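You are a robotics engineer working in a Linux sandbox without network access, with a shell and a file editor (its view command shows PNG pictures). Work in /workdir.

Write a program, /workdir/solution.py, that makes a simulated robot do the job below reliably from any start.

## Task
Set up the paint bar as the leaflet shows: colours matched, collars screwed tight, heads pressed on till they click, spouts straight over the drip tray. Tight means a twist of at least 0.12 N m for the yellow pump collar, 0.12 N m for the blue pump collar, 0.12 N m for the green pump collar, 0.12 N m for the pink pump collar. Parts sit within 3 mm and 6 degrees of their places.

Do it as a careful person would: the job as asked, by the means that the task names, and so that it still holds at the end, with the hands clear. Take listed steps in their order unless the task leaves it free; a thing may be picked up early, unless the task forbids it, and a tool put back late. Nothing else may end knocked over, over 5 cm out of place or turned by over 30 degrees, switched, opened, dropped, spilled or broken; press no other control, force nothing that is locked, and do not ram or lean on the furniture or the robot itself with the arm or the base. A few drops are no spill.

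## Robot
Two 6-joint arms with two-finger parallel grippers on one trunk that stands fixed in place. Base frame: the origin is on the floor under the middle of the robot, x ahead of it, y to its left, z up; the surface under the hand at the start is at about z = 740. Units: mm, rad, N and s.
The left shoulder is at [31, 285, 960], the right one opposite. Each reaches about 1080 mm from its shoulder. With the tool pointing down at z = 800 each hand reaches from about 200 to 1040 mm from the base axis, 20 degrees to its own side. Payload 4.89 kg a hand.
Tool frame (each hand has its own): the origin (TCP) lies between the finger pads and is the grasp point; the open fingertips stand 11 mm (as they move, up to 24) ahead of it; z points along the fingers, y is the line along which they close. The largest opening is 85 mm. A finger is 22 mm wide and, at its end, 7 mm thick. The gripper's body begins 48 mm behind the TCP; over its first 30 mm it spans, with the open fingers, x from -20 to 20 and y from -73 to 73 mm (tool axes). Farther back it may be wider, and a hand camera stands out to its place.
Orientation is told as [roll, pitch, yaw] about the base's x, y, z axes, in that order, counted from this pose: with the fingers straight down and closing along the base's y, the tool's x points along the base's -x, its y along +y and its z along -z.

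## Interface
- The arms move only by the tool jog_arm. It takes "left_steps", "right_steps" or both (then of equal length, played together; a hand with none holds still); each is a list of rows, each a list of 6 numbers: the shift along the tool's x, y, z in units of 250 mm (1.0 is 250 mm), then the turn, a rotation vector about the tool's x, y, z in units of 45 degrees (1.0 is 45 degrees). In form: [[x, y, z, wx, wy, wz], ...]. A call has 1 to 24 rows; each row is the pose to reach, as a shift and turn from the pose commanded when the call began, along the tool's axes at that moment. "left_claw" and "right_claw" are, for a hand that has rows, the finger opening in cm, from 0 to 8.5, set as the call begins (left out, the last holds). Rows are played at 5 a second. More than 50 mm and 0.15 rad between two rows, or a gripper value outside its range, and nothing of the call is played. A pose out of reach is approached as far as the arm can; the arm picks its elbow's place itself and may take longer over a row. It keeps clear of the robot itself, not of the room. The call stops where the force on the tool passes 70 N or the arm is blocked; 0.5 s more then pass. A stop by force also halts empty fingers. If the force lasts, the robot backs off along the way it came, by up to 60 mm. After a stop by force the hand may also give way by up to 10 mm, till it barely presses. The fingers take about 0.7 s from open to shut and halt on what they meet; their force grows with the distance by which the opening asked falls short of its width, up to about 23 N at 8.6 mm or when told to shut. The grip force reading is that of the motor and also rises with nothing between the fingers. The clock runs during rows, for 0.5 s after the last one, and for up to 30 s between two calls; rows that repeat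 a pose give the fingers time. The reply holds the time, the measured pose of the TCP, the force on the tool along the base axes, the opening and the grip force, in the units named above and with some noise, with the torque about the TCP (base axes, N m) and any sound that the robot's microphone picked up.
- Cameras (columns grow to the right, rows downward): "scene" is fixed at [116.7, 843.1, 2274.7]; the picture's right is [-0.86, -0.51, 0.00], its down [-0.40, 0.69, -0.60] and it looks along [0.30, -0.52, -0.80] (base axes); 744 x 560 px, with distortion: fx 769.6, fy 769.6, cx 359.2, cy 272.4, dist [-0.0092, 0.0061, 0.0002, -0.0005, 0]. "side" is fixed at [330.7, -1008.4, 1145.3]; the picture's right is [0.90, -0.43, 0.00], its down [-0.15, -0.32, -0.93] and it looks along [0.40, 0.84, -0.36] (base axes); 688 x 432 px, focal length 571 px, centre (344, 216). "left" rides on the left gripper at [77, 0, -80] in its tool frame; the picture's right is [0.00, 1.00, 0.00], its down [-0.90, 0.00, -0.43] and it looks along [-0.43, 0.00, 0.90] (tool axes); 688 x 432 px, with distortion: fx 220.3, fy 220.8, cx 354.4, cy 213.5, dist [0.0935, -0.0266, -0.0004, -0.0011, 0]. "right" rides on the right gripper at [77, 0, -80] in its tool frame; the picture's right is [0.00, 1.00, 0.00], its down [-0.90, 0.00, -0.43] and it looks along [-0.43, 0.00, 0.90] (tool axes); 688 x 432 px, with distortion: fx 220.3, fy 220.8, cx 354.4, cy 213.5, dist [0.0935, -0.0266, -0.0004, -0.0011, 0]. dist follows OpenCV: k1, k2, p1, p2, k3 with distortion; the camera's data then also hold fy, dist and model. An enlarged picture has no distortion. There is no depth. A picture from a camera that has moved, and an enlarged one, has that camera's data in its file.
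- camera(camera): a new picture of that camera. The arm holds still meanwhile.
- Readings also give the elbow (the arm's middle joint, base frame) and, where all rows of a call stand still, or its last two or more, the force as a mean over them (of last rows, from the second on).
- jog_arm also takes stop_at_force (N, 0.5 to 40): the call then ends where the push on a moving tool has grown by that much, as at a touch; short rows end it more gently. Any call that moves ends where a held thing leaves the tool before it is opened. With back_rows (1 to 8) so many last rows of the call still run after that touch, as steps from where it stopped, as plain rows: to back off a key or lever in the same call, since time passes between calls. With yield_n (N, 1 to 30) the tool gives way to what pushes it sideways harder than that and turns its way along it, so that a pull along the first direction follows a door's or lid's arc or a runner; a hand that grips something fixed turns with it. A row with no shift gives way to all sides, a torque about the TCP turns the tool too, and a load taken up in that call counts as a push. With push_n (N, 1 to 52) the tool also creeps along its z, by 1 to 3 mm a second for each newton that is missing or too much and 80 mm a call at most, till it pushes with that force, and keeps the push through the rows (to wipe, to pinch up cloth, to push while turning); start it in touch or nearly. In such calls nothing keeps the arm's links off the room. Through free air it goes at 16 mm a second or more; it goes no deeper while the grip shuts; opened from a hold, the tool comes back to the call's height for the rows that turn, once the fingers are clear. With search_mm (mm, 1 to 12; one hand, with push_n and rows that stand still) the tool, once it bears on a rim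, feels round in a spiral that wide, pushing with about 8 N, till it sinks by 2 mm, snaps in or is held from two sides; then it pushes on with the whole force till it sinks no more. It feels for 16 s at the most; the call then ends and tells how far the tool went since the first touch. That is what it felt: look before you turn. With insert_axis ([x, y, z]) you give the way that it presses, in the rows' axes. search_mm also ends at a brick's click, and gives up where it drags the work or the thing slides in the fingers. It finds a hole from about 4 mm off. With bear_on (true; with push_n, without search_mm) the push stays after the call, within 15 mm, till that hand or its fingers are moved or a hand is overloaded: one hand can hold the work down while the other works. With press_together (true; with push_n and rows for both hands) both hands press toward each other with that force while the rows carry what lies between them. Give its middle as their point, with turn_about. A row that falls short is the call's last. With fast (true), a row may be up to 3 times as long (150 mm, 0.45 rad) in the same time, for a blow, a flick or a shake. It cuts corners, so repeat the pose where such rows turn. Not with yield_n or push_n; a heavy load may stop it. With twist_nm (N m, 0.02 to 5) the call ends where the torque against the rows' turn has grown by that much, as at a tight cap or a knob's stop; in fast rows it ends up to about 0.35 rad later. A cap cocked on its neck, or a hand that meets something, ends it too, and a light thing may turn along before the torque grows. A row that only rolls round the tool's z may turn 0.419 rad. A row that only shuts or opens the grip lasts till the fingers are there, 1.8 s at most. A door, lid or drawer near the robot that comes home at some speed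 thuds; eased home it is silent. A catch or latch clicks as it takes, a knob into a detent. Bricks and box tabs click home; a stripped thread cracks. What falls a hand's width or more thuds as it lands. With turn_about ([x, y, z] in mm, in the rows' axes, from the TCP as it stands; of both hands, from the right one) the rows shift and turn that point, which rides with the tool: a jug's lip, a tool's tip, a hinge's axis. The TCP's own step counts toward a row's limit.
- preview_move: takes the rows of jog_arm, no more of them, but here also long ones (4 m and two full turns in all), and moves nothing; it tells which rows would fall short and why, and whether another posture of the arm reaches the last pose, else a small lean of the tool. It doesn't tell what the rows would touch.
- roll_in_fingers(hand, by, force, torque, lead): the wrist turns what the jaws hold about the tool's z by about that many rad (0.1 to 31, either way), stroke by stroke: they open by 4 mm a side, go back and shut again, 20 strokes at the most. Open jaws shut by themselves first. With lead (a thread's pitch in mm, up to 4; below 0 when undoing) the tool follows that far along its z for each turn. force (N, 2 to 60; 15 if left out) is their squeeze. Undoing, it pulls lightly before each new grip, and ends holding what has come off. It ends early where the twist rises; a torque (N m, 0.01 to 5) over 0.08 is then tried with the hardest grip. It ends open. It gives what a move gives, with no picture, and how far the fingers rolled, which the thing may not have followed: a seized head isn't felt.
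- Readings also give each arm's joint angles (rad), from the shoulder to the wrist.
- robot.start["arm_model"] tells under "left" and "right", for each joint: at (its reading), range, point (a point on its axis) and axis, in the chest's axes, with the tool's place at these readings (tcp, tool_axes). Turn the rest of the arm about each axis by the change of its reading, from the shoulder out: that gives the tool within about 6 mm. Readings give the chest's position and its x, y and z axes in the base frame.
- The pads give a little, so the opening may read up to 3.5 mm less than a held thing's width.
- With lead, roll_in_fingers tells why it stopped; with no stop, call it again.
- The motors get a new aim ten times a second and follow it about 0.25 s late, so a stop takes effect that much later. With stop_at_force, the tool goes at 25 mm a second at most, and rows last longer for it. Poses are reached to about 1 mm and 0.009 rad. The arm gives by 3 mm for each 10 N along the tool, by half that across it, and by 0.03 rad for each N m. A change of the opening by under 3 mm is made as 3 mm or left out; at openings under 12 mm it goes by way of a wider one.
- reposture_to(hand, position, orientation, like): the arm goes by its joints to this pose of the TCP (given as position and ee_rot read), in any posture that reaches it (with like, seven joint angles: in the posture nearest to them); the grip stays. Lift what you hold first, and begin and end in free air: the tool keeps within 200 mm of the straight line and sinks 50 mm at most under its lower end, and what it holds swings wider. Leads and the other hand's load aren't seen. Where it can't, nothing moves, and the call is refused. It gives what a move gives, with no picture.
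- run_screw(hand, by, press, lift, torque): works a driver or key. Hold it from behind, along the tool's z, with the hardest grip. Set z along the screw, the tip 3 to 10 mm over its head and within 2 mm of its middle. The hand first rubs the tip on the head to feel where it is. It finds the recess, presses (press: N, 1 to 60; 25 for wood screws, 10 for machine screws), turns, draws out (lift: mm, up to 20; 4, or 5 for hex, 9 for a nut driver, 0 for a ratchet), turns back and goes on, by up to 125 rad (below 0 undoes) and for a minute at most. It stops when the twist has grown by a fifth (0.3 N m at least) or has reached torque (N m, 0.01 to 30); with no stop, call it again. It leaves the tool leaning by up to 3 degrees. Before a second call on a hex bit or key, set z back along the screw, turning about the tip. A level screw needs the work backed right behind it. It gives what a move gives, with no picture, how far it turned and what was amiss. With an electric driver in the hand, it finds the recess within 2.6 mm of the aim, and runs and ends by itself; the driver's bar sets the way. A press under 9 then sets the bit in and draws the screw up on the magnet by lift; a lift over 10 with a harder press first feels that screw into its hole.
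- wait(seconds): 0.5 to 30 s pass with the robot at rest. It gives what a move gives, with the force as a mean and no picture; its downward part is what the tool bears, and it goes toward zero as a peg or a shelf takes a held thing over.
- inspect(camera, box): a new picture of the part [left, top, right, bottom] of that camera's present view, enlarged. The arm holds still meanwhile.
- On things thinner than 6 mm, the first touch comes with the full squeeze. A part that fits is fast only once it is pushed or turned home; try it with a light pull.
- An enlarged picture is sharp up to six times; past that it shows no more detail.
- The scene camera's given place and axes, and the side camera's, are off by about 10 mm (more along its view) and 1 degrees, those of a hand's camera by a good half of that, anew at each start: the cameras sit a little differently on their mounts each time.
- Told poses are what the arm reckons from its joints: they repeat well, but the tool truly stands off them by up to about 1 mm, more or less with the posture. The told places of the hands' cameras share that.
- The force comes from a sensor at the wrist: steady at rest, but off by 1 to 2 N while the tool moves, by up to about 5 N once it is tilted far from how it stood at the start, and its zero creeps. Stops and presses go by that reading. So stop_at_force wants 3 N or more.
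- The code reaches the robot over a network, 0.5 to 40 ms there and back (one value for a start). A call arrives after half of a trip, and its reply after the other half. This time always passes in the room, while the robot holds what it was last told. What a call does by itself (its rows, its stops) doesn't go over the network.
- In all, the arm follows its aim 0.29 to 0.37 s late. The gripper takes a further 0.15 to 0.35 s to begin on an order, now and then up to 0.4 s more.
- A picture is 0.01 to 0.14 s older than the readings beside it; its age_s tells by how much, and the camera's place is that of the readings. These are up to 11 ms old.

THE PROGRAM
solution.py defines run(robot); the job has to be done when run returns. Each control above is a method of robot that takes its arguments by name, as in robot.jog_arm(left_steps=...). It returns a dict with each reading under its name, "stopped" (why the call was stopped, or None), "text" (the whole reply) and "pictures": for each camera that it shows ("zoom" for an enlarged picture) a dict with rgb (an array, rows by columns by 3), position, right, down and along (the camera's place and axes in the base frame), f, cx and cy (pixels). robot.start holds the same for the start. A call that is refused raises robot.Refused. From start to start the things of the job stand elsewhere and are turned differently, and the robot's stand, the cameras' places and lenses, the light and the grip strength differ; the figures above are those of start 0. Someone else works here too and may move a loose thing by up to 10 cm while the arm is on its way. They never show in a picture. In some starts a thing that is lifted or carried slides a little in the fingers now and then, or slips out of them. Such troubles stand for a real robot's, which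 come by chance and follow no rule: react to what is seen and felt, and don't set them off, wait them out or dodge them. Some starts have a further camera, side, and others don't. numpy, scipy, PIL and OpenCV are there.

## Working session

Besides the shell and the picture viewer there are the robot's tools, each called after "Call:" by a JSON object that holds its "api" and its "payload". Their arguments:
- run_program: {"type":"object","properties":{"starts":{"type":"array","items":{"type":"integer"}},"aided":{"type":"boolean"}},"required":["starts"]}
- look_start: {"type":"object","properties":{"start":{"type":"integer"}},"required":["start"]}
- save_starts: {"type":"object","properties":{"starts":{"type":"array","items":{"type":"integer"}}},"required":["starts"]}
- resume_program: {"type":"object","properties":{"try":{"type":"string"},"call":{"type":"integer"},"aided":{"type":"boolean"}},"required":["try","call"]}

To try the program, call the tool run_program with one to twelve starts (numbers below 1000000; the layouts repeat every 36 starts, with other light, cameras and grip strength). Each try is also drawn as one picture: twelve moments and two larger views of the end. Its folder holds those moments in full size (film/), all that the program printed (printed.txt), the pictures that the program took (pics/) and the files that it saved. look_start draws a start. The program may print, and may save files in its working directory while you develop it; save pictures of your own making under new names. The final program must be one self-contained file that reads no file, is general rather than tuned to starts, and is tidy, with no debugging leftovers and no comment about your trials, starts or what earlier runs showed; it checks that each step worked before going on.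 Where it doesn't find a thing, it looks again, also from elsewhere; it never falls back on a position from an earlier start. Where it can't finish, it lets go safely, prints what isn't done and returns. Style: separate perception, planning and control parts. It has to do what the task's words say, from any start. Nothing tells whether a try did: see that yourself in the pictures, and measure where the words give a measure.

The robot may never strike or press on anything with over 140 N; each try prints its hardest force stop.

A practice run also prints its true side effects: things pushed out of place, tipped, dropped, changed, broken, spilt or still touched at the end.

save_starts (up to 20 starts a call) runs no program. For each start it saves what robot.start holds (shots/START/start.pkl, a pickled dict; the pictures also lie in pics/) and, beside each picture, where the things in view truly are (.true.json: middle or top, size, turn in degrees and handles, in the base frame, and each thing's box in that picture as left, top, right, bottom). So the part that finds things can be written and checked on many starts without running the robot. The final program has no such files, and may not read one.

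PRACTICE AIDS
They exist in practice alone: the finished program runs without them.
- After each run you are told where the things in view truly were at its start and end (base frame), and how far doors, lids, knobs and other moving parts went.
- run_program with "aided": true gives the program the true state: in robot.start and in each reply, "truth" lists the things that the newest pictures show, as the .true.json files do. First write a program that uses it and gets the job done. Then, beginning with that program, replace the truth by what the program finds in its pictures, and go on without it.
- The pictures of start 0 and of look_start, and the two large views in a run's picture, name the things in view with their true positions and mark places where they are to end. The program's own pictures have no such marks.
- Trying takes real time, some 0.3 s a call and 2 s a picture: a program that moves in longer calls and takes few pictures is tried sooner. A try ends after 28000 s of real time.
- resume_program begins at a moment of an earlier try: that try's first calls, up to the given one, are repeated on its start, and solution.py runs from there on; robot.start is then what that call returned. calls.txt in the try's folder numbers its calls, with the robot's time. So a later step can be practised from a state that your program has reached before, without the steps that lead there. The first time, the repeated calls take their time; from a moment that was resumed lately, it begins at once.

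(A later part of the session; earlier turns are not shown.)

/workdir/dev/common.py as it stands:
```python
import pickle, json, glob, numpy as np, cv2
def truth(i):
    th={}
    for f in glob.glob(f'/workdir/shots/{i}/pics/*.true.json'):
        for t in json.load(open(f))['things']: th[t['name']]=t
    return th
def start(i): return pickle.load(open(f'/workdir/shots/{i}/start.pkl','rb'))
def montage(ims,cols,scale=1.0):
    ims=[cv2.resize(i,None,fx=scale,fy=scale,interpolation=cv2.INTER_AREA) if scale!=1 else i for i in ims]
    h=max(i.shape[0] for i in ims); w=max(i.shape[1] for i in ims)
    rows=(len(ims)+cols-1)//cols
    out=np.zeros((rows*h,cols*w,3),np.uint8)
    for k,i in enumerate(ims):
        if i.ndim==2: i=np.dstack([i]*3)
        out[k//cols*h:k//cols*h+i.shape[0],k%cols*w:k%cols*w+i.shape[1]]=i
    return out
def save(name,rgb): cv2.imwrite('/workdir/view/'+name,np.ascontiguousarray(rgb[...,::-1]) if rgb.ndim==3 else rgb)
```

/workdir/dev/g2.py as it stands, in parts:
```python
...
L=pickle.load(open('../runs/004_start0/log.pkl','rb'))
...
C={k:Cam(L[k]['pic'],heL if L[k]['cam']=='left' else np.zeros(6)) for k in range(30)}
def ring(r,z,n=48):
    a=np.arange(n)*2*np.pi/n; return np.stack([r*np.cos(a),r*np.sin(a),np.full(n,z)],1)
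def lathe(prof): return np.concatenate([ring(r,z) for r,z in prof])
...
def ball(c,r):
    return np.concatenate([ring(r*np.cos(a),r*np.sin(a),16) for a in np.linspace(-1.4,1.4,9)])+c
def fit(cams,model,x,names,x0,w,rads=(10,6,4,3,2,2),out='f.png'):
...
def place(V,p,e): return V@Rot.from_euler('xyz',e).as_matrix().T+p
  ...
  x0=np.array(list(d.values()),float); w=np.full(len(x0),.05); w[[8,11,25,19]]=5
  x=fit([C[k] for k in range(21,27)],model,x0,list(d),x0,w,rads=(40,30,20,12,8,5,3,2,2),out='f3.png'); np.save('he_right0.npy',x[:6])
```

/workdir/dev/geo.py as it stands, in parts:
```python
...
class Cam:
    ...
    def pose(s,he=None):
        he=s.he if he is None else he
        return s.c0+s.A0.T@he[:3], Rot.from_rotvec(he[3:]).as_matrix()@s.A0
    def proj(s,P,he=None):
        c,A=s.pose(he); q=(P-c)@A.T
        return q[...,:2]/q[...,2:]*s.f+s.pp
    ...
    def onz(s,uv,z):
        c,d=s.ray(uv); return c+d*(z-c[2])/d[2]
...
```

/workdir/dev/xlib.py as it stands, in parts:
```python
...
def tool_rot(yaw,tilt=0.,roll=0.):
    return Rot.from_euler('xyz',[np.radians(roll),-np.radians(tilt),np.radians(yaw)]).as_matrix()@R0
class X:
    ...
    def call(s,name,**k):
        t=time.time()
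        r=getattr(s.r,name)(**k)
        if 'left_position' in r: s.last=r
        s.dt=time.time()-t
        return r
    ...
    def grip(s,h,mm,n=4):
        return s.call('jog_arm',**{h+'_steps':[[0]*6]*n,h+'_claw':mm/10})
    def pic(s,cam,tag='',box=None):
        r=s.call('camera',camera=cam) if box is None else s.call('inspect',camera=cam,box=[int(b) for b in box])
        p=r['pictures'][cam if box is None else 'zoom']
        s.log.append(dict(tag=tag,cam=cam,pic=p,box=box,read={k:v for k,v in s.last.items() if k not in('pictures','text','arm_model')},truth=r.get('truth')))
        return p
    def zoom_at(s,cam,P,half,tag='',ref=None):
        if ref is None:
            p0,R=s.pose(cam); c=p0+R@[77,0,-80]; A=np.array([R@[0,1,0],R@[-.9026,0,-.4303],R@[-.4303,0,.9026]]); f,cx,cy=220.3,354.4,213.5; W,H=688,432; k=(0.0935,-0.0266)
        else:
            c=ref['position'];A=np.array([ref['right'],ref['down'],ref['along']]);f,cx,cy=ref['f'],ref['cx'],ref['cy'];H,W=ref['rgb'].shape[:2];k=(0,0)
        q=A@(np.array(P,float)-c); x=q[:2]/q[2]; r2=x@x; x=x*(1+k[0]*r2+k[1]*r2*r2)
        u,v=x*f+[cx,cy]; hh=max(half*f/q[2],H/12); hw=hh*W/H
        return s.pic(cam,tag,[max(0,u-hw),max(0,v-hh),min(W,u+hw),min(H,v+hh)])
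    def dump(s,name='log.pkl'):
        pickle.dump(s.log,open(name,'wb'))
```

View /workdir/view/f.png

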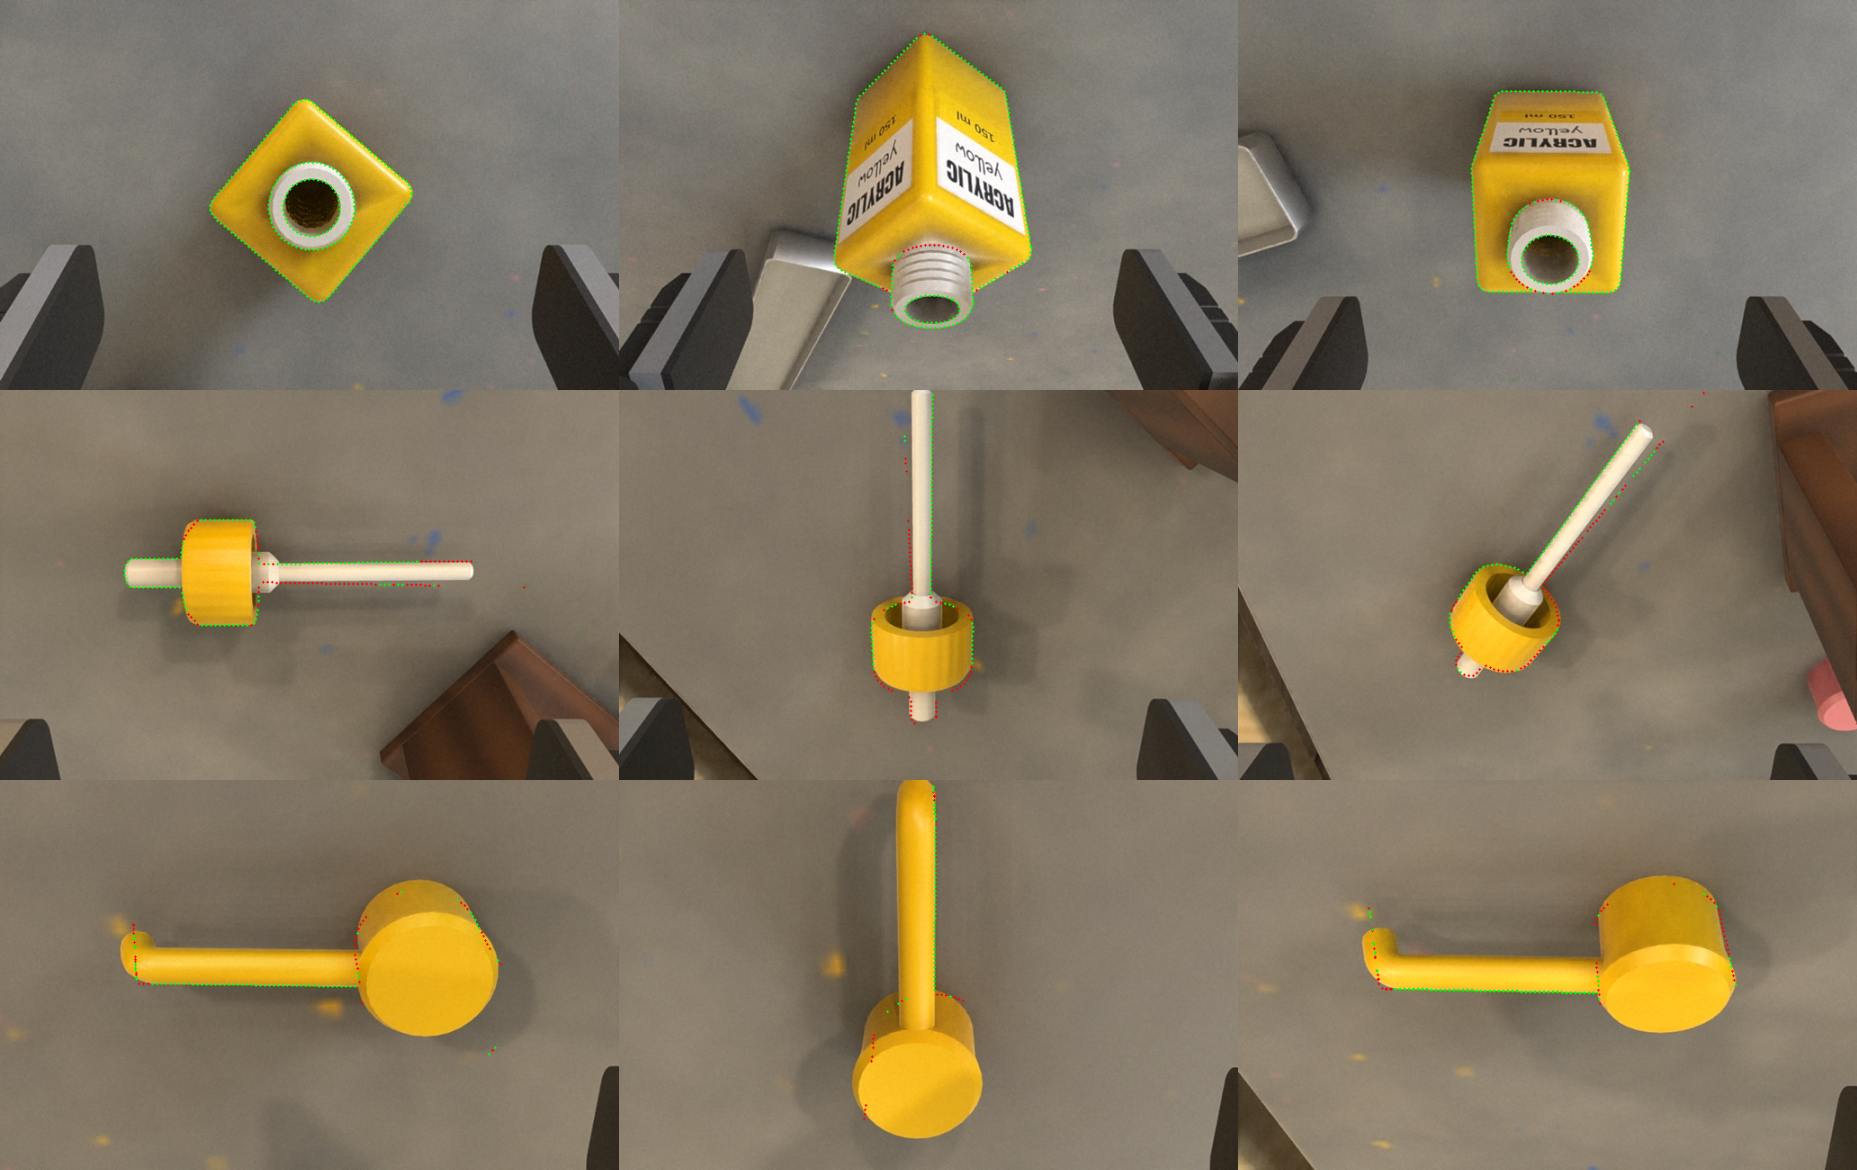

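```bash
cd /workdir/dev; cat > g3.py <<'E'
from g2 import *
pts={'stem':{21:(828-688,636-433),22:(336,1224-866),23:(943-688,1173-866)},'tip':{21:(1213-688,634-433),23:(1139-688,912-866)},
'top':{24:(476,222),25:(1019-688,342),26:(477,674-433)},
'h1':{27:(784-688,668-433),28:(110,1145-866)},'h2':{27:(945-688,667-433),28:(261,1146-866),29:(1025-688,1171-866)},'h3':{27:(1106-688,666-433),28:(414,1145-866),29:(1024-688,1019-866)},'h4':{27:(1267-688,666-433),28:(567,1145-866)},
'tb1':{27:(709-688,725-433),28:(49,1177-866)},'tb2':{27:(1347-688,723-433),28:(629,1177-866)},'bf1':{27:(762-688,544-433),28:(51,961-866)},'bf2':{27:(1292-688,541-433),28:(629,959-866)}}
N=list(pts); x0=np.concatenate([np.zeros(6)]+[C[list(pts[n])[0]].onz(list(pts[n].values())[0],780) for n in N])
def res(x):
    P=dict(zip(N,x[6:].reshape(-1,3)))
    return np.concatenate([C[k].proj(P[n],x[:6])-uv for n in N for k,uv in pts[n].items()]+[[(P['top'][2]-760.5)*5,(P['h2'][2]-820)*5]])
s=least_squares(res,x0,x_scale='jac'); print(s.x[:6].round(4),np.abs(s.fun).max()); P=dict(zip(N,s.x[6:].reshape(-1,3)))
Rh=Rot.from_euler('z',np.radians(-71)).as_matrix()
for n in N: print(n,P[n].round(1),((P[n]-[772,-364,740])@Rh).round(1))
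he=s.x[:6]
for k in C:
    if L[k]['cam']=='right': C[k].he=he
for k,uv,z in[(28,(1,1093-866),812),(28,(1,1106-866),820),(28,(55,952-866),740),(28,(68,985-866),748),(28,(86,985-866),748),(27,(765-688,668-433),820),(27,(806-688,668-433),820)]: print(uv,((C[k].onz(uv,z)-[772,-364,740])@Rh).round(1))
d=dict(h0=he[0],h1=he[1],h2=he[2],h3=he[3],h4=he[4],h5=he[5],x=830,y=-557,z=755.5,yaw=np.radians(59),tilt=np.radians(88),cr=16.5,c0=15,c1=37,sr=4.5,br=6.5,b0=10,b1=7,tr=3,t0=-55,ch=1.2,
         hx=637,hy=-582,hyaw=np.radians(-6),r0=11,r1=12,z1=16,z2=18.5,r2=10.8,H=20.5,spr=3,sz0=15.5,sz1=14,sl=54,tl=56.5,tz=7,zk=13)
m=(P['stem']+P['tip'])/2; a=P['stem']-P['tip']; d.update(x=m[0],y=m[1],z=m[2],yaw=np.arctan2(a[0],-a[1]),hx=P['top'][0],hy=P['top'][1])
def model(x,ci):
    g=dict(zip(d,x)); G=type('G',(),g)
    if ci<3:
        P=[lathe([(G.cr,G.c0),(G.cr,G.c1-G.ch),(G.cr-G.ch,G.c1)]),lathe([(G.sr,G.c1),(G.sr,54),(G.sr-1,55)]),lathe([(G.br,G.c0+8),(G.br,G.b0),(G.tr+.5,G.b1)]),lathe([(G.tr,G.b1),(G.tr,G.t0+.8),(G.tr-.8,G.t0)])]
        return [place(V,[G.x,G.y,G.z],[G.tilt,0,G.yaw]) for V in P],x[:6],lambda i:[j for j in range(4) if j!=i]
    P=[lathe([(G.r0,0),(G.r0,G.zk)]),lathe([(G.r0,G.zk),(G.r1,G.z1),(G.r1,G.z2),(G.r2,G.H)]),np.r_[ball([0,-8,G.sz0],G.spr),ball([0,-G.sl,G.sz1],G.spr)],np.r_[ball([0,-G.sl,G.sz1],G.spr),ring(G.spr*.9,0)+[0,-G.tl,G.tz]]]
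    return [place(V,[G.hx,G.hy,740],[0,0,G.hyaw]) for V in P],x[:6],lambda i:[j for j in range(4) if j!=i]
x0=np.array(list(d.values()),float); w=np.full(len(x0),1.); w[:3]=3; w[3:6]=1000; w[[list(d).index(k) for k in('cr','r1','t0','H')]]=30
x=fit([C[k] for k in range(21,27)],model,x0,list(d),x0,w,rads=(8,8,6,5,3,2,2),out='f3.png'); np.save('he_right0.npy',x[:6])
E
python3 g3.py
```

```text
[ 2.5138e+00  4.1577e+00  2.6280e+00  5.7000e-03 -1.5000e-03 -6.4000e-03] 2.5153365445522695
stem [ 878.7 -586.1  755.1] [244.7  28.6  15.1]
tip [ 782.3 -528.6  756.9] [159.  -43.8  16.9]
top [ 639.8 -557.6  760.4] [ 140.  -188.    20.4]
h1 [ 801.5 -450.2  819.7] [91.1 -0.1 79.7]
h2 [ 781.9 -392.8  820. ] [30.5 -0.  80. ]
h3 [ 762.  -335.3  820.2] [-30.4  -0.1  80.2]
h4 [ 742.3 -277.5  820.3] [-91.4   0.1  80.3]
tb1 [ 835.3 -475.1  820. ] [125.6  23.7  80. ]
tb2 [ 753.7 -236.2  820.8] [-126.8   24.3   80.8]
bf1 [ 779.1 -493.2  747. ] [124.5 -35.3   7. ]
bf2 [ 697.6 -255.8  747. ] [-126.5  -35.1    7. ]
(1, 227) [125.8 -23.6  72. ]
(1, 240) [121.4 -25.7  80. ]
(55, 86) [125.1 -35.    0. ]
(68, 119) [121.6 -23.1   8. ]
(86, 119) [113.5 -23.1   8. ]
(77, 235) [98.3 -0.3 80. ]
(118, 235) [82.8 -0.2 80. ]
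med 0.24687089179837501 {'h0': 2.82, 'h1': 5.43, 'h2': 6.64, 'h3': -0.0052, 'h4': 0.0009, 'h5': -0.0099, 'x': 830.38, 'y': -556.85, 'z': 754.5, 'yaw': 1.02, 'tilt': 1.55, 'cr': 16.71, 'c0': 15.31, 'c1': 35.06, 'sr': 4.55, 'br': 6.53, 'b0': 9.92, 'b1': 6.83, 'tr': 2.85, 't0': -54.99, 'ch': 1.15, 'hx': 639.83, 'hy': -558.12, 'hyaw': -0.11, 'r0': 12.13, 'r1': 12.82, 'z1': 16.03, 'z2': 17.81, 'r2': 11.08, 'H': 20.48, 'spr': 3.45, 'sz0': 14.64, 'sz1': 13.27, 'sl': 53.96, 'tl': 55.84, 'tz': 4.62, 'zk': 12.96}
```

View /workdir/view/f3.png

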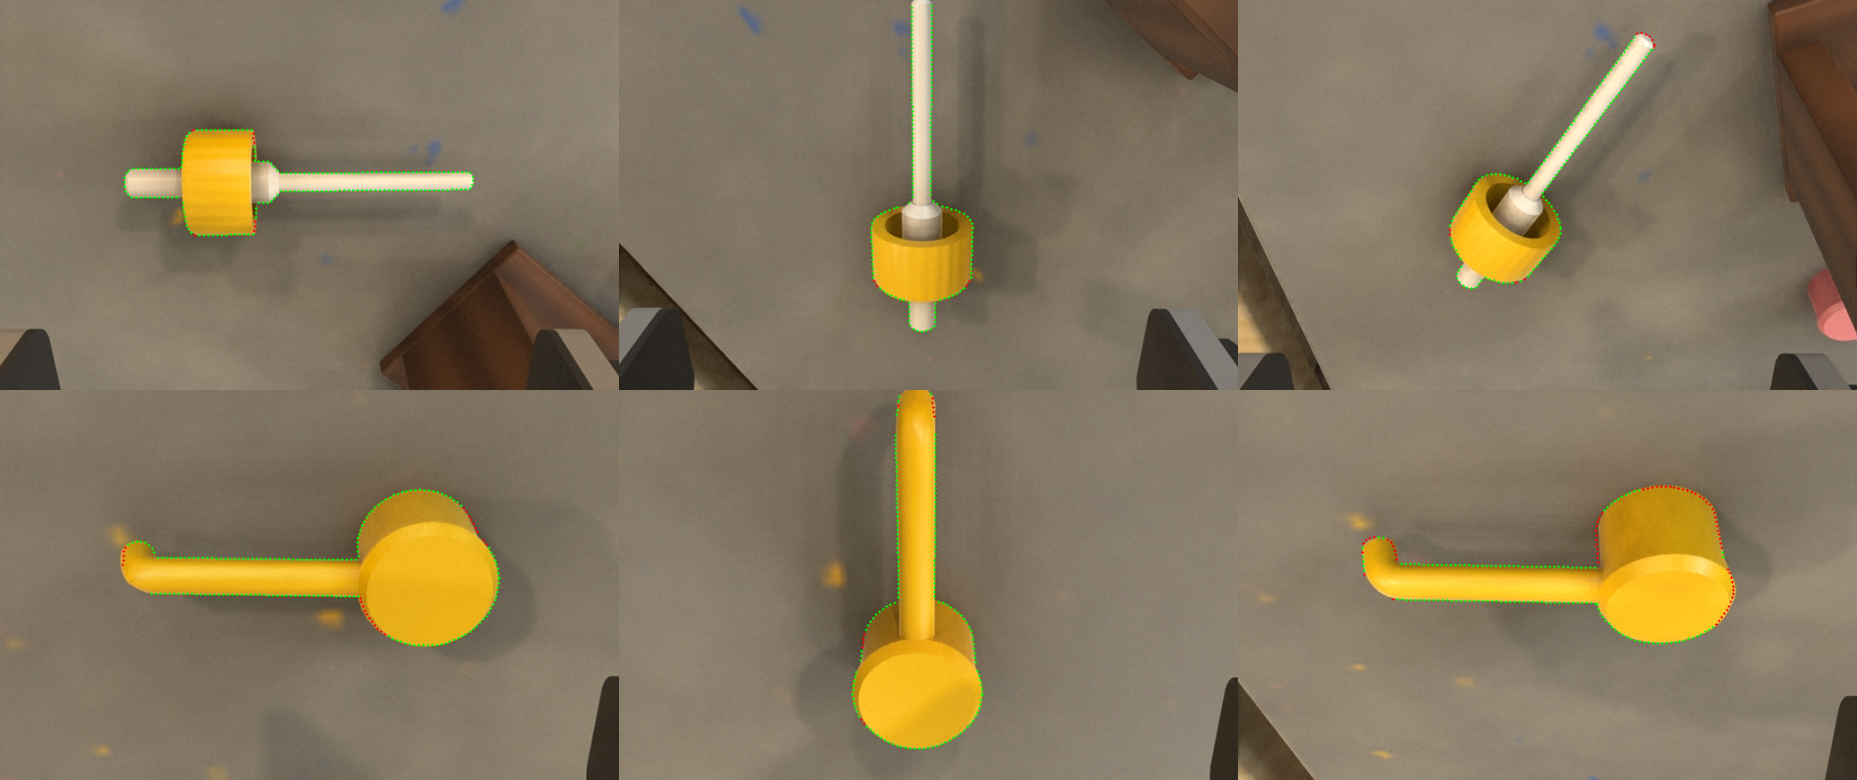

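```bash
cd /workdir
cat > dev/xlib2.py <<'E'
class Y(X):
    def __init__(s,robot):
        super().__init__(robot); s.cmd={h:s.pose(h) for h in('left','right')}
    def sync(s,h): s.cmd[h]=s.pose(h)
    def move(s,h,p,R=None,claw=None,step=45.,hold=1,**k):
        for it in range(6):
            p0,Ra=s.cmd[h]
            if R is None: R=Ra
            d=Ra.T@(np.array(p,float)-p0); w=Rot.from_matrix(Ra.T@R).as_rotvec()
            n=max(1,int(np.ceil(max(np.linalg.norm(d)/step,np.linalg.norm(w)/0.14))))
            m=min(n,24-hold)
            rows=[list(np.r_[d*i/n/250,w*i/n/(np.pi/4)]) for i in range(1,m+1)]
            rows+=[rows[-1]]*hold
            a={h+'_steps':[[float(x) for x in r] for r in rows]}
            if claw is not None: a[h+'_claw']=claw/10
            r=s.call('jog_arm',**a,**k)
            s.cmd[h]=(p0+Ra@d*m/n,Ra@Rot.from_rotvec(w*m/n).as_matrix())
            if r['stopped'] or 'push_n' in k: s.sync(h)
            if m==n or r['stopped']: return r
    def brief(s,h,tag=''):
        r=s.last; p,R=s.pose(h); cp,cR=s.cmd[h]
        extra=[l for l in r['text'].split('\n') if not l.startswith(('left','right','chest','time'))]
        print(tag,'t',r['time'],r[h+'_position'],r[h+'_ee_rot'],'err',(p-cp).round(1),(Rot.from_matrix(R@cR.T).as_rotvec()*1000).round(),'F',r.get(h+'_mean force',r[h+'_ft_force']),'T',r[h+'_ft_torque'],'gap',r[h+'_finger_gap'],r[h+'_grasp_force'],r['stopped'] or '',extra or '')
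    def tr(s,name):
        r=s.call('camera',camera='side')
        for t in r['truth']:
            if name in t['name']: print('   ',t['name'],t['centre'],t['yaw'],t['tilt'],t['foot_top_z'],{k:v for k,v in t.items() if k not in('name','centre','size','yaw','tilt','foot_top_z','box')} or '')
E
cat > dev/e2.py <<'E'
def run(robot):
    x=Y(robot); side=robot.start['pictures']['side']
    L,Rr='left','right'
    x.move(L,(497,175,900),tool_rot(27),claw=70); x.brief(L,'above')
    x.move(L,(497,175,814)); x.brief(L,'down')
    x.grip(L,0); x.brief(L,'grip')
    x.move(L,(497,175,930)); x.brief(L,'lift')
    x.move(L,(743,-157,930),tool_rot(0)); x.brief(L,'over'); x.pic(L,'b')
    x.move(L,(743,-157,858),hold=3); x.brief(L,'near'); x.zoom_at(L,(741,-157,800),70,'b'); x.tr('pink bottle')
    x.move(L,(743,-157,815),step=4,stop_at_force=5); x.brief(L,'touch'); x.tr('pink bottle')
    r=x.move(L,x.cmd[L][0],hold=3,push_n=10,search_mm=4); x.brief(L,'search'); x.tr('pink bottle')
    x.move(L,x.cmd[L][0]-[0,0,35],step=4,stop_at_force=6); x.brief(L,'seat'); x.tr('pink bottle')
    x.grip(L,56); x.brief(L,'open'); x.tr('pink bottle')
    x.move(L,(741,-157,930)); x.brief(L,'up'); x.zoom_at(L,(741,-157,800),70,'b')
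    x.move(L,(600,250,980))
    # pump
    a=np.array([np.sin(np.radians(169)),-np.cos(np.radians(169)),0]); c=np.array([494,-341,756.5])+25*a
    R=tool_rot(79,-45); g=c-R[:,2]*12
    x.move(Rr,g-R[:,2]*70+[0,0,60],R,claw=50); x.move(Rr,g-R[:,2]*50); x.brief(Rr,'pre'); x.pic(Rr,'p')
    x.move(Rr,g,step=15,stop_at_force=8); x.brief(Rr,'at')
    x.grip(Rr,0); x.brief(Rr,'grip'); x.pic(Rr,'p')
    x.move(Rr,g+[0,0,150]); x.brief(Rr,'lift'); x.tr('pink pump collar')
    x.move(Rr,(560,-300,980),tool_rot(40,0))
    R=tool_rot(10,45); top=np.array([741,-157,740+6+99.])
    g=top+[0,0,80+15]-R[:,2]*12
    x.move(Rr,g+[0,0,20],R); x.move(Rr,g,hold=3); x.brief(Rr,'over'); x.tr('pink pump collar'); x.pic(Rr,'p'); x.zoom_at(Rr,top+[0,0,30],60,'p')
    x.move(Rr,g-[0,0,105],step=5,stop_at_force=4); x.brief(Rr,'insert'); x.tr('pink pump collar'); x.zoom_at(Rr,top,45,'p')
    x.grip(Rr,50); x.brief(Rr,'open'); x.tr('pink pump collar')
    x.move(Rr,x.cmd[Rr][0]-R[:,2]*50); x.zoom_at(Rr,top,45,'p')
    x.move(Rr,(741,-157,960),tool_rot(0,0)); x.tr('pink pump collar')
    x.dump()
E
cat dev/xlib.py dev/xlib2.py dev/e2.py > solution.py
```

```text
(no output)
```

Call:
{"api": "run_program", "payload": {"starts": [0], "aided": true}}

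```text
start 0: the program ran to its end; ended at 67 s after 43 calls; force stops 0; side effects: none; picture: runs/005_start0/film.png
truly, at the start (base frame, mm): drip tray middle [916.0, 260.0, 750.0], turned 158.0 degrees; square yellow bottle middle [686.0, 373.0, 789.0], turned 140.0 degrees; square blue bottle middle [536.0, 6.0, 789.0], turned 24.0 degrees; square green bottle middle [584.0, 188.0, 789.0], turned 142.0 degrees; square pink bottle middle [497.0, 175.0, 789.0], turned -153.0 degrees; yellow pump collar middle [830.0, -557.0, 756.0], turned 59.0 degrees; yellow pump head middle [637.0, -582.0, 750.0], turned -6.0 degrees; blue pump collar middle [872.0, -55.0, 756.0], turned 105.0 degrees; blue pump head middle [547.0, -279.0, 750.0], turned 91.0 degrees; green pump collar middle [751.0, -423.0, 756.0], turned -52.0 degrees; green pump head middle [643.0, -270.0, 750.0], turned -83.0 degrees; pink pump collar middle [494.0, -341.0, 756.0], turned 169.0 degrees; pink pump head middle [901.0, -411.0, 750.0], turned 174.0 degrees; pump holder middle [772.0, -364.0, 780.0], turned -71.0 degrees; paint bar stand middle [709.0, -40.0, 758.0], turned -90.0 degrees
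truly, at the end (base frame, mm): drip tray middle [916.0, 260.0, 750.0], turned 158.0 degrees; square yellow bottle middle [686.0, 373.0, 789.0], turned 140.0 degrees; square blue bottle middle [536.0, 6.0, 789.0], turned 24.0 degrees; square green bottle middle [584.0, 188.0, 789.0], turned 142.0 degrees; square pink bottle middle [742.0, -156.0, 797.0], turned -180.0 degrees; yellow pump collar middle [830.0, -557.0, 756.0], turned 59.0 degrees; yellow pump head middle [637.0, -582.0, 750.0], turned -6.0 degrees; blue pump collar middle [872.0, -55.0, 756.0], turned 105.0 degrees; blue pump head middle [547.0, -279.0, 750.0], turned 91.0 degrees; green pump collar middle [751.0, -423.0, 756.0], turned -52.0 degrees; green pump head middle [643.0, -270.0, 750.0], turned -83.0 degrees; pink pump collar middle [742.0, -155.0, 831.0], turned 86.0 degrees; pink pump head middle [901.0, -411.0, 750.0], turned 174.0 degrees; paint bar stand middle [709.0, -38.0, 758.0], turned -90.0 degrees; pump holder middle [772.0, -364.0, 780.0], turned -71.0 degrees; leaflet middle [1021.0, -113.0, 873.0], turned -88.0 degrees
 2.3, 1.4] T [-0.08, 0.1, -0.01] gap 46.1 22.2 stopped in row 3 (left hand): the force on the tool changed by as much as was asked; the commanded pose now lies on the row's line, as far along as the tool got ["stopped in row 3 (left hand): the force on the tool changed by as much as was asked; the commanded pose now lies on the row's line, as far along as the tool got"]
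    square pink bottle [742.0, -156.0, 798.0] -180.0 0 [748.0, 847.0] 
open t 35.7 [742.6, -156.1, 821.9] [0.0, -0.003, 0.0] err [ 0.  -0.1  0. ] [0. 0. 0.] F [0.4, 0.74, 0.4] T [-0.05, 0.07, -0.02] gap 55.7 0.1  
    square pink bottle [742.0, -156.0, 797.0] -180.0 0 [748.0, 847.0] 
up t 37.2 [741.3, -157.4, 929.9] [0.0, -0.005, 0.0] err [ 0.3 -0.4 -0.1] [ 0. -2.  0.] F [0.4, 0.4, -0.1] T [-0.06, 0.07, -0.04] gap 55.7 0.0  
pre t 44.6 [507.2, -273.5, 800.2] [0.0, 0.789, 1.377] err [ 0.1 -0.1 -0.1] [-4.  1. -2.] F [-0.1, -2.2, 1.9] T [0.41, -0.06, -0.02] gap 49.9 0.0  
at t 47.5 [500.4, -308.9, 764.8] [0.0, 0.787, 1.377] err [ 0.  -0.8 -0.2] [-2.  0. -2.] F [-0.2, -1.7, 1.3] T [0.31, -0.05, 0.01] gap 49.9 0.0  
grip t 49.6 [500.4, -308.9, 764.8] [0.0, 0.787, 1.377] err [ 0.  -0.8 -0.2] [-2.  0. -2.] F [-0.24, -1.94, 1.53] T [0.36, -0.07, 0.02] gap 32.3 23.0  
lift t 51.2 [500.6, -308.2, 914.7] [0.0, 0.789, 1.377] err [ 0.2 -0.1 -0.3] [-4.  1. -2.] F [0.2, -2.2, 1.0] T [0.35, -0.03, -0.07] gap 32.3 22.6  
    pink pump collar [494.0, -340.0, 906.0] 168.0 89 [884.0, 927.0] 
over t 57.5 [732.7, -158.5, 948.7] [-0.005, -0.789, 0.182] err [ 0.1 -0.   0.2] [-3. -4.  4.] F [1.59, -0.78, -1.0] T [0.13, 0.09, 0.1] gap 32.3 22.8  
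    pink pump collar [742.0, -157.0, 916.0] 85.0 2 [861.0, 972.0] 
insert t 61.9 [733.0, -158.2, 863.9] [-0.005, -0.789, 0.182] err [0. 0. 0.] [0. 0. 0.] F [1.9, -0.4, -0.1] T [0.11, 0.09, 0.07] gap 32.3 22.7 stopped in row 19 (right hand): the force on the tool changed by as much as was asked; the commanded pose now lies on the row's line, as far along as the tool got ["stopped in row 19 (right hand): the force on the tool changed by as much as was asked; the commanded pose now lies on the row's line, as far along as the tool got"]
    pink pump collar [742.0, -157.0, 832.0] 85.0 2 [776.0, 888.0] 
open t 63.8 [733.0, -158.2, 864.0] [-0.005, -0.789, 0.182] err [0.  0.  0.1] [0. 0. 0.] F [1.76, -0.75, -0.45] T [0.1, 0.16, 0.08] gap 50.4 0.0  
    pink pump collar [742.0, -155.0, 831.0] 86.0 6 [774.0, 888.0] 
    pink pump collar [742.0, -155.0, 831.0] 86.0 6 [774.0, 888.0]
```

```bash
cd /workdir; cat > dev/last.py <<'E'
from common import *
import sys,os
def lastrun(): return sorted(glob.glob('/workdir/runs/*'),key=os.path.getmtime)[-1]
if __name__=='__main__':
    d=lastrun(); print(d); L=pickle.load(open(d+'/log.pkl','rb'))
    save('a.png',montage([e['pic']['rgb'] for e in L],3,float(sys.argv[1]) if len(sys.argv)>1 else .75))
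E
cd dev; python3 last.py; D=$(ls -dt ../runs/*|head -1); head -14 $D/printed.txt; tail -3 $D/calls.txt
```

```text
/workdir/runs/005_start0
above t 1.9 [496.5, 175.4, 900.1] [0.002, -0.004, 0.475] err [-0.5  0.4  0.1] [ 4. -3.  4.] F [0.8, 0.2, 0.4] T [-0.03, 0.11, 0.0] gap 70.4 0.0  
down t 3.2 [497.2, 175.2, 814.0] [0.002, -0.004, 0.475] err [0.2 0.2 0. ] [ 4. -3.  4.] F [-0.2, 0.4, 0.4] T [-0.07, -0.05, -0.02] gap 70.4 0.1  
grip t 5.2 [496.9, 175.1, 814.0] [0.002, -0.004, 0.475] err [-0.1  0.1  0. ] [ 4. -3.  4.] F [-0.02, 0.42, 0.16] T [-0.08, -0.03, -0.01] gap 46.1 22.5  
lift t 6.7 [496.7, 175.1, 929.8] [0.004, -0.004, 0.475] err [-0.3  0.1 -0.2] [ 5. -2.  4.] F [0.2, 0.1, -2.5] T [-0.02, 0.02, -0.01] gap 46.1 22.4  
over t 9.6 [742.7, -156.5, 929.2] [0.0, -0.002, -0.002] err [-0.3  0.5 -0.8] [-0. -2. -2.] F [0.4, 0.9, -2.0] T [-0.13, 0.07, 0.0] gap 46.1 22.9  
near t 11.3 [743.0, -156.7, 858.5] [-0.002, -0.002, 0.0] err [0.  0.3 0.5] [-2. -2. -0.] F [0.94, 0.03, -1.73] T [-0.02, 0.07, -0.01] gap 46.1 22.7  
    square pink bottle [742.0, -157.0, 834.0] -180.0 0 [784.0, 883.0] 
touch t 12.8 [742.9, -156.7, 848.8] [-0.002, -0.002, 0.0] err [0. 0. 0.] [0. 0. 0.] F [-1.2, 0.2, 3.3] T [0.09, 0.33, 0.06] gap 46.1 23.4 stopped in row 5 (left hand): the force on the tool changed by as much as was asked; the commanded pose now lies on the row's line, as far along as the tool got ["stopped in row 5 (left hand): the force on the tool changed by as much as was asked; the commanded pose now lies on the row's line, as far along as the tool got"]
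    square pink bottle [742.0, -157.0, 824.0] -180.0 0 [775.0, 874.0] 
search t 31.9 [742.6, -156.0, 821.9] [-0.002, -0.003, 0.0] err [0. 0. 0.] [0. 0. 0.] F [-0.1, -0.13, 5.24] T [-0.08, 0.15, -0.01] gap 46.1 22.9  ['the left tool went since the first touch: [0.3, 1.1, -0.2]']
    square pink bottle [742.0, -156.0, 798.0] -180.0 0 [748.0, 847.0] 
seat t 33.0 [742.6, -156.0, 821.9] [0.0, -0.003, 0.0] err [0. 0. 0.] [0. 0. 0.] F [-1.3, 2.3, 1.4] T [-0.08, 0.1, -0.01] gap 46.1 22.2 stopped in row 3 (left hand): the force on the tool changed by as much as was asked; the commanded pose now lies on the row's line, as far along as the tool got ["stopped in row 3 (left hand): the force on the tool changed by as much as was asked; the commanded pose now lies on the row's line, as far along as the tool got"]
    square pink bottle [742.0, -156.0, 798.0] -180.0 0 [748.0, 847.0] 
open t 35.7 [742.6, -156.1, 821.9] [0.0, -0.003, 0.0] err [ 0.  -0.1  0. ] [0. 0. 0.] F [0.4, 0.74, 0.4] T [-0.05, 0.07, -0.02] gap 55.7 0.1  
41 65.1 s inspect
42 67.2 s jog_arm
43 67.2 s camera
```

View /workdir/view/a.png

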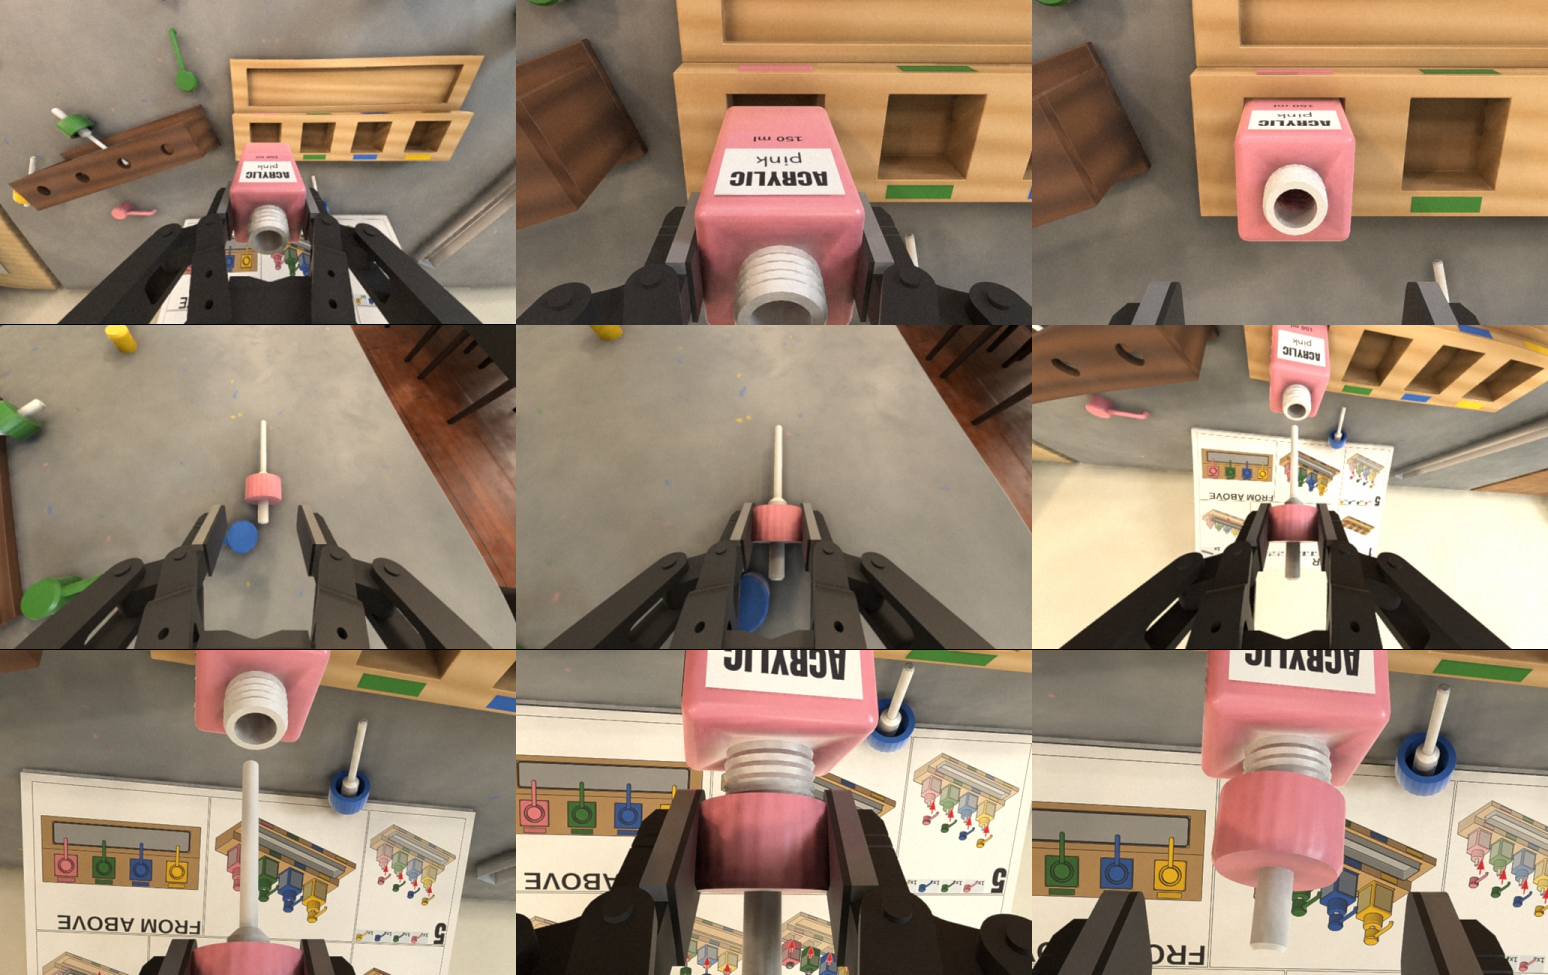

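```bash
cd /workdir; sed -i "s/r\['stopped'\] or '',extra or '')/extra or '')/" dev/xlib2.py; cat > dev/e3.py <<'E'
def run(robot):
    x=Y(robot)
    L,Rr='left','right'
    print(robot.start['text'][-400:])
    x.move(Rr,(741,-156,960),tool_rot(120,0),claw=50); x.brief(Rr,'above')
    x.move(Rr,(741.5,-156,872),step=20,hold=2); x.brief(Rr,'down')
    x.grip(Rr,0); x.brief(Rr,'grip'); x.tr('pink pump collar'); x.zoom_at(Rr,(741,-156,850),35,'p')
    x.move(Rr,(741.5,-156,860),step=1.5,stop_at_force=4); x.brief(Rr,'push'); x.tr('pink pump collar'); x.zoom_at(Rr,(741,-156,850),35,'p')
    x.move(Rr,x.cmd[Rr][0],hold=4,push_n=5); x.brief(Rr,'push'); x.tr('pink pump collar')
    for k in range(8):
        x.move(Rr,x.cmd[Rr][0],tool_rot(120-30*(k+1)),push_n=4,twist_nm=0.3); x.brief(Rr,'turn'); x.tr('pink pump collar')
    x.zoom_at(Rr,(741,-156,850),35,'p')
    r=x.call('roll_in_fingers',hand=Rr,by=20,lead=3,torque=0.2,force=20); x.sync(Rr); x.brief(Rr,'roll'); x.tr('pink'); x.tr('stand'); x.zoom_at(Rr,(741,-156,850),35,'p')
    print({k:v for k,v in r.items() if not k.startswith(('left','chest','text','truth'))})
    x.dump()
E
cat dev/xlib.py dev/xlib2.py dev/e3.py > solution.py
```

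```text
(no output)
```

Call:
{"api": "resume_program", "payload": {"try": "005_start0", "call": 42, "aided": true}}

```text
start 0: the program ran to its end; ended at 154 s after 31 calls; force stops 0; side effects: none; picture: runs/006_start0/film.png
truly, at the start (base frame, mm): drip tray middle [916.0, 260.0, 750.0], turned 158.0 degrees; square yellow bottle middle [686.0, 373.0, 789.0], turned 140.0 degrees; square blue bottle middle [536.0, 6.0, 789.0], turned 24.0 degrees; square green bottle middle [584.0, 188.0, 789.0], turned 142.0 degrees; square pink bottle middle [497.0, 175.0, 789.0], turned -153.0 degrees; yellow pump collar middle [830.0, -557.0, 756.0], turned 59.0 degrees; yellow pump head middle [637.0, -582.0, 750.0], turned -6.0 degrees; blue pump collar middle [872.0, -55.0, 756.0], turned 105.0 degrees; blue pump head middle [547.0, -279.0, 750.0], turned 91.0 degrees; green pump collar middle [751.0, -423.0, 756.0], turned -52.0 degrees; green pump head middle [643.0, -270.0, 750.0], turned -83.0 degrees; pink pump collar middle [494.0, -341.0, 756.0], turned 169.0 degrees; pink pump head middle [901.0, -411.0, 750.0], turned 174.0 degrees; pump holder middle [772.0, -364.0, 780.0], turned -71.0 degrees; paint bar stand middle [709.0, -40.0, 758.0], turned -90.0 degrees
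truly, at the end (base frame, mm): drip tray middle [916.0, 260.0, 750.0], turned 158.0 degrees; square yellow bottle middle [686.0, 373.0, 789.0], turned 140.0 degrees; square blue bottle middle [536.0, 6.0, 789.0], turned 24.0 degrees; square green bottle middle [584.0, 188.0, 789.0], turned 142.0 degrees; square pink bottle middle [741.0, -155.0, 797.0], turned -178.0 degrees; yellow pump collar middle [830.0, -557.0, 756.0], turned 59.0 degrees; yellow pump head middle [637.0, -582.0, 750.0], turned -6.0 degrees; blue pump collar middle [872.0, -55.0, 756.0], turned 105.0 degrees; blue pump head middle [547.0, -279.0, 750.0], turned 91.0 degrees; green pump collar middle [751.0, -423.0, 756.0], turned -52.0 degrees; green pump head middle [643.0, -270.0, 750.0], turned -83.0 degrees; pink pump collar middle [741.0, -155.0, 818.0], turned -88.0 degrees; pink pump head middle [901.0, -411.0, 750.0], turned 174.0 degrees; paint bar stand middle [709.0, -38.0, 758.0], turned -90.0 degrees; pump holder middle [772.0, -364.0, 780.0], turned -71.0 degrees; leaflet middle [1021.0, -113.0, 873.0], turned -88.0 degrees
.0, -156.0, 825.0] 58.0 0 [770.0, 880.0] 
turn t 81.7 [741.7, -155.6, 867.9] [0.0, -0.007, 1.045] err [0. 0. 0.] [0. 0. 0.] F [-2.1, 1.7, 4.8] T [0.07, 0.17, 0.04] gap 32.8 22.6 
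    pink pump collar [742.0, -156.0, 824.0] 27.0 0 [769.0, 880.0] 
turn t 83.4 [741.7, -155.4, 867.6] [0.0, -0.002, 0.527] err [0. 0. 0.] [0. 0. 0.] F [-2.0, 1.3, 4.7] T [0.11, 0.08, 0.04] gap 32.8 22.9 
    pink pump collar [742.0, -156.0, 824.0] -2.0 0 [769.0, 879.0] 
turn t 85.1 [741.8, -155.4, 867.4] [0.0, 0.002, -0.002] err [0. 0. 0.] [0. 0. 0.] F [-1.7, 2.0, 5.0] T [0.03, 0.1, 0.03] gap 32.8 22.7 
    pink pump collar [742.0, -156.0, 824.0] -33.0 0 [769.0, 879.0] 
turn t 86.7 [741.7, -155.5, 867.1] [0.0, 0.002, -0.52] err [0. 0. 0.] [0. 0. 0.] F [-1.5, 1.7, 3.1] T [0.1, 0.06, 0.02] gap 32.8 22.4 
    pink pump collar [742.0, -156.0, 824.0] -62.0 0 [769.0, 879.0] 
turn t 88.4 [741.8, -155.5, 866.9] [-0.002, -0.002, -1.05] err [0. 0. 0.] [0. 0. 0.] F [-1.8, 1.9, 3.5] T [0.07, 0.02, 0.03] gap 32.8 23.0 
    pink pump collar [742.0, -156.0, 824.0] -93.0 0 [768.0, 879.0] 
turn t 90.1 [741.8, -155.4, 866.6] [-0.002, -0.003, -1.573] err [0. 0. 0.] [0. 0. 0.] F [-0.7, 0.9, 4.8] T [-0.05, 0.08, 0.03] gap 32.8 23.3 
    pink pump collar [742.0, -156.0, 823.0] -123.0 0 [768.0, 878.0] 
turn t 91.8 [741.7, -155.4, 866.5] [0.0, 0.007, -2.093] err [0. 0. 0.] [0. 0. 0.] F [-0.3, 0.7, 2.7] T [0.05, 0.12, 0.03] gap 32.8 22.9 
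    pink pump collar [742.0, -156.0, 823.0] -153.0 0 [768.0, 878.0] 
roll t 153.5 [742.1, -154.8, 860.6] [-0.012, -0.011, -0.211] err [0. 0. 0.] [0. 0. 0.] F [0.06, -0.18, 0.17] T [0.03, 0.01, 0.0] gap 49.3 0.0 ['fingers rolled: 11.572', 'strokes: 6', 'stopped: the twist at the wrist rose to the torque asked for']
    square pink bottle [741.0, -155.0, 797.0] -178.0 0 [748.0, 847.0] 
    pink pump collar [741.0, -155.0, 818.0] -88.0 0 [763.0, 873.0] 
    pink pump head [901.0, -411.0, 750.0] 174.0 0 [740.0, 761.0] 
    paint bar stand [709.0, -38.0, 758.0] -90.0 0 [740.0, 776.0] 
{'stopped': 'the twist at the wrist rose to the torque asked for', 'time': 153.5, 'right_position': [742.1, -154.8, 860.6], 'right_ee_rot': [-0.012, -0.011, -0.211], 'right_ft_force': [0.0, -0.2, 0.1], 'right_mean force': [0.06, -0.18, 0.17], 'right_ft_torque': [0.03, 0.01, 0.0], 'right_finger_gap': 49.3, 'right_grasp_force': 0.0, 'right_joint angles': [0.192, 0.696, 0.0, 1.363, 2.063, 1.585, 0.403], 'right_elbow': [325.8, -361.1, 1286.0], 'fingers rolled': 11.572, 'strokes': 6, 'pictures': {}}
```

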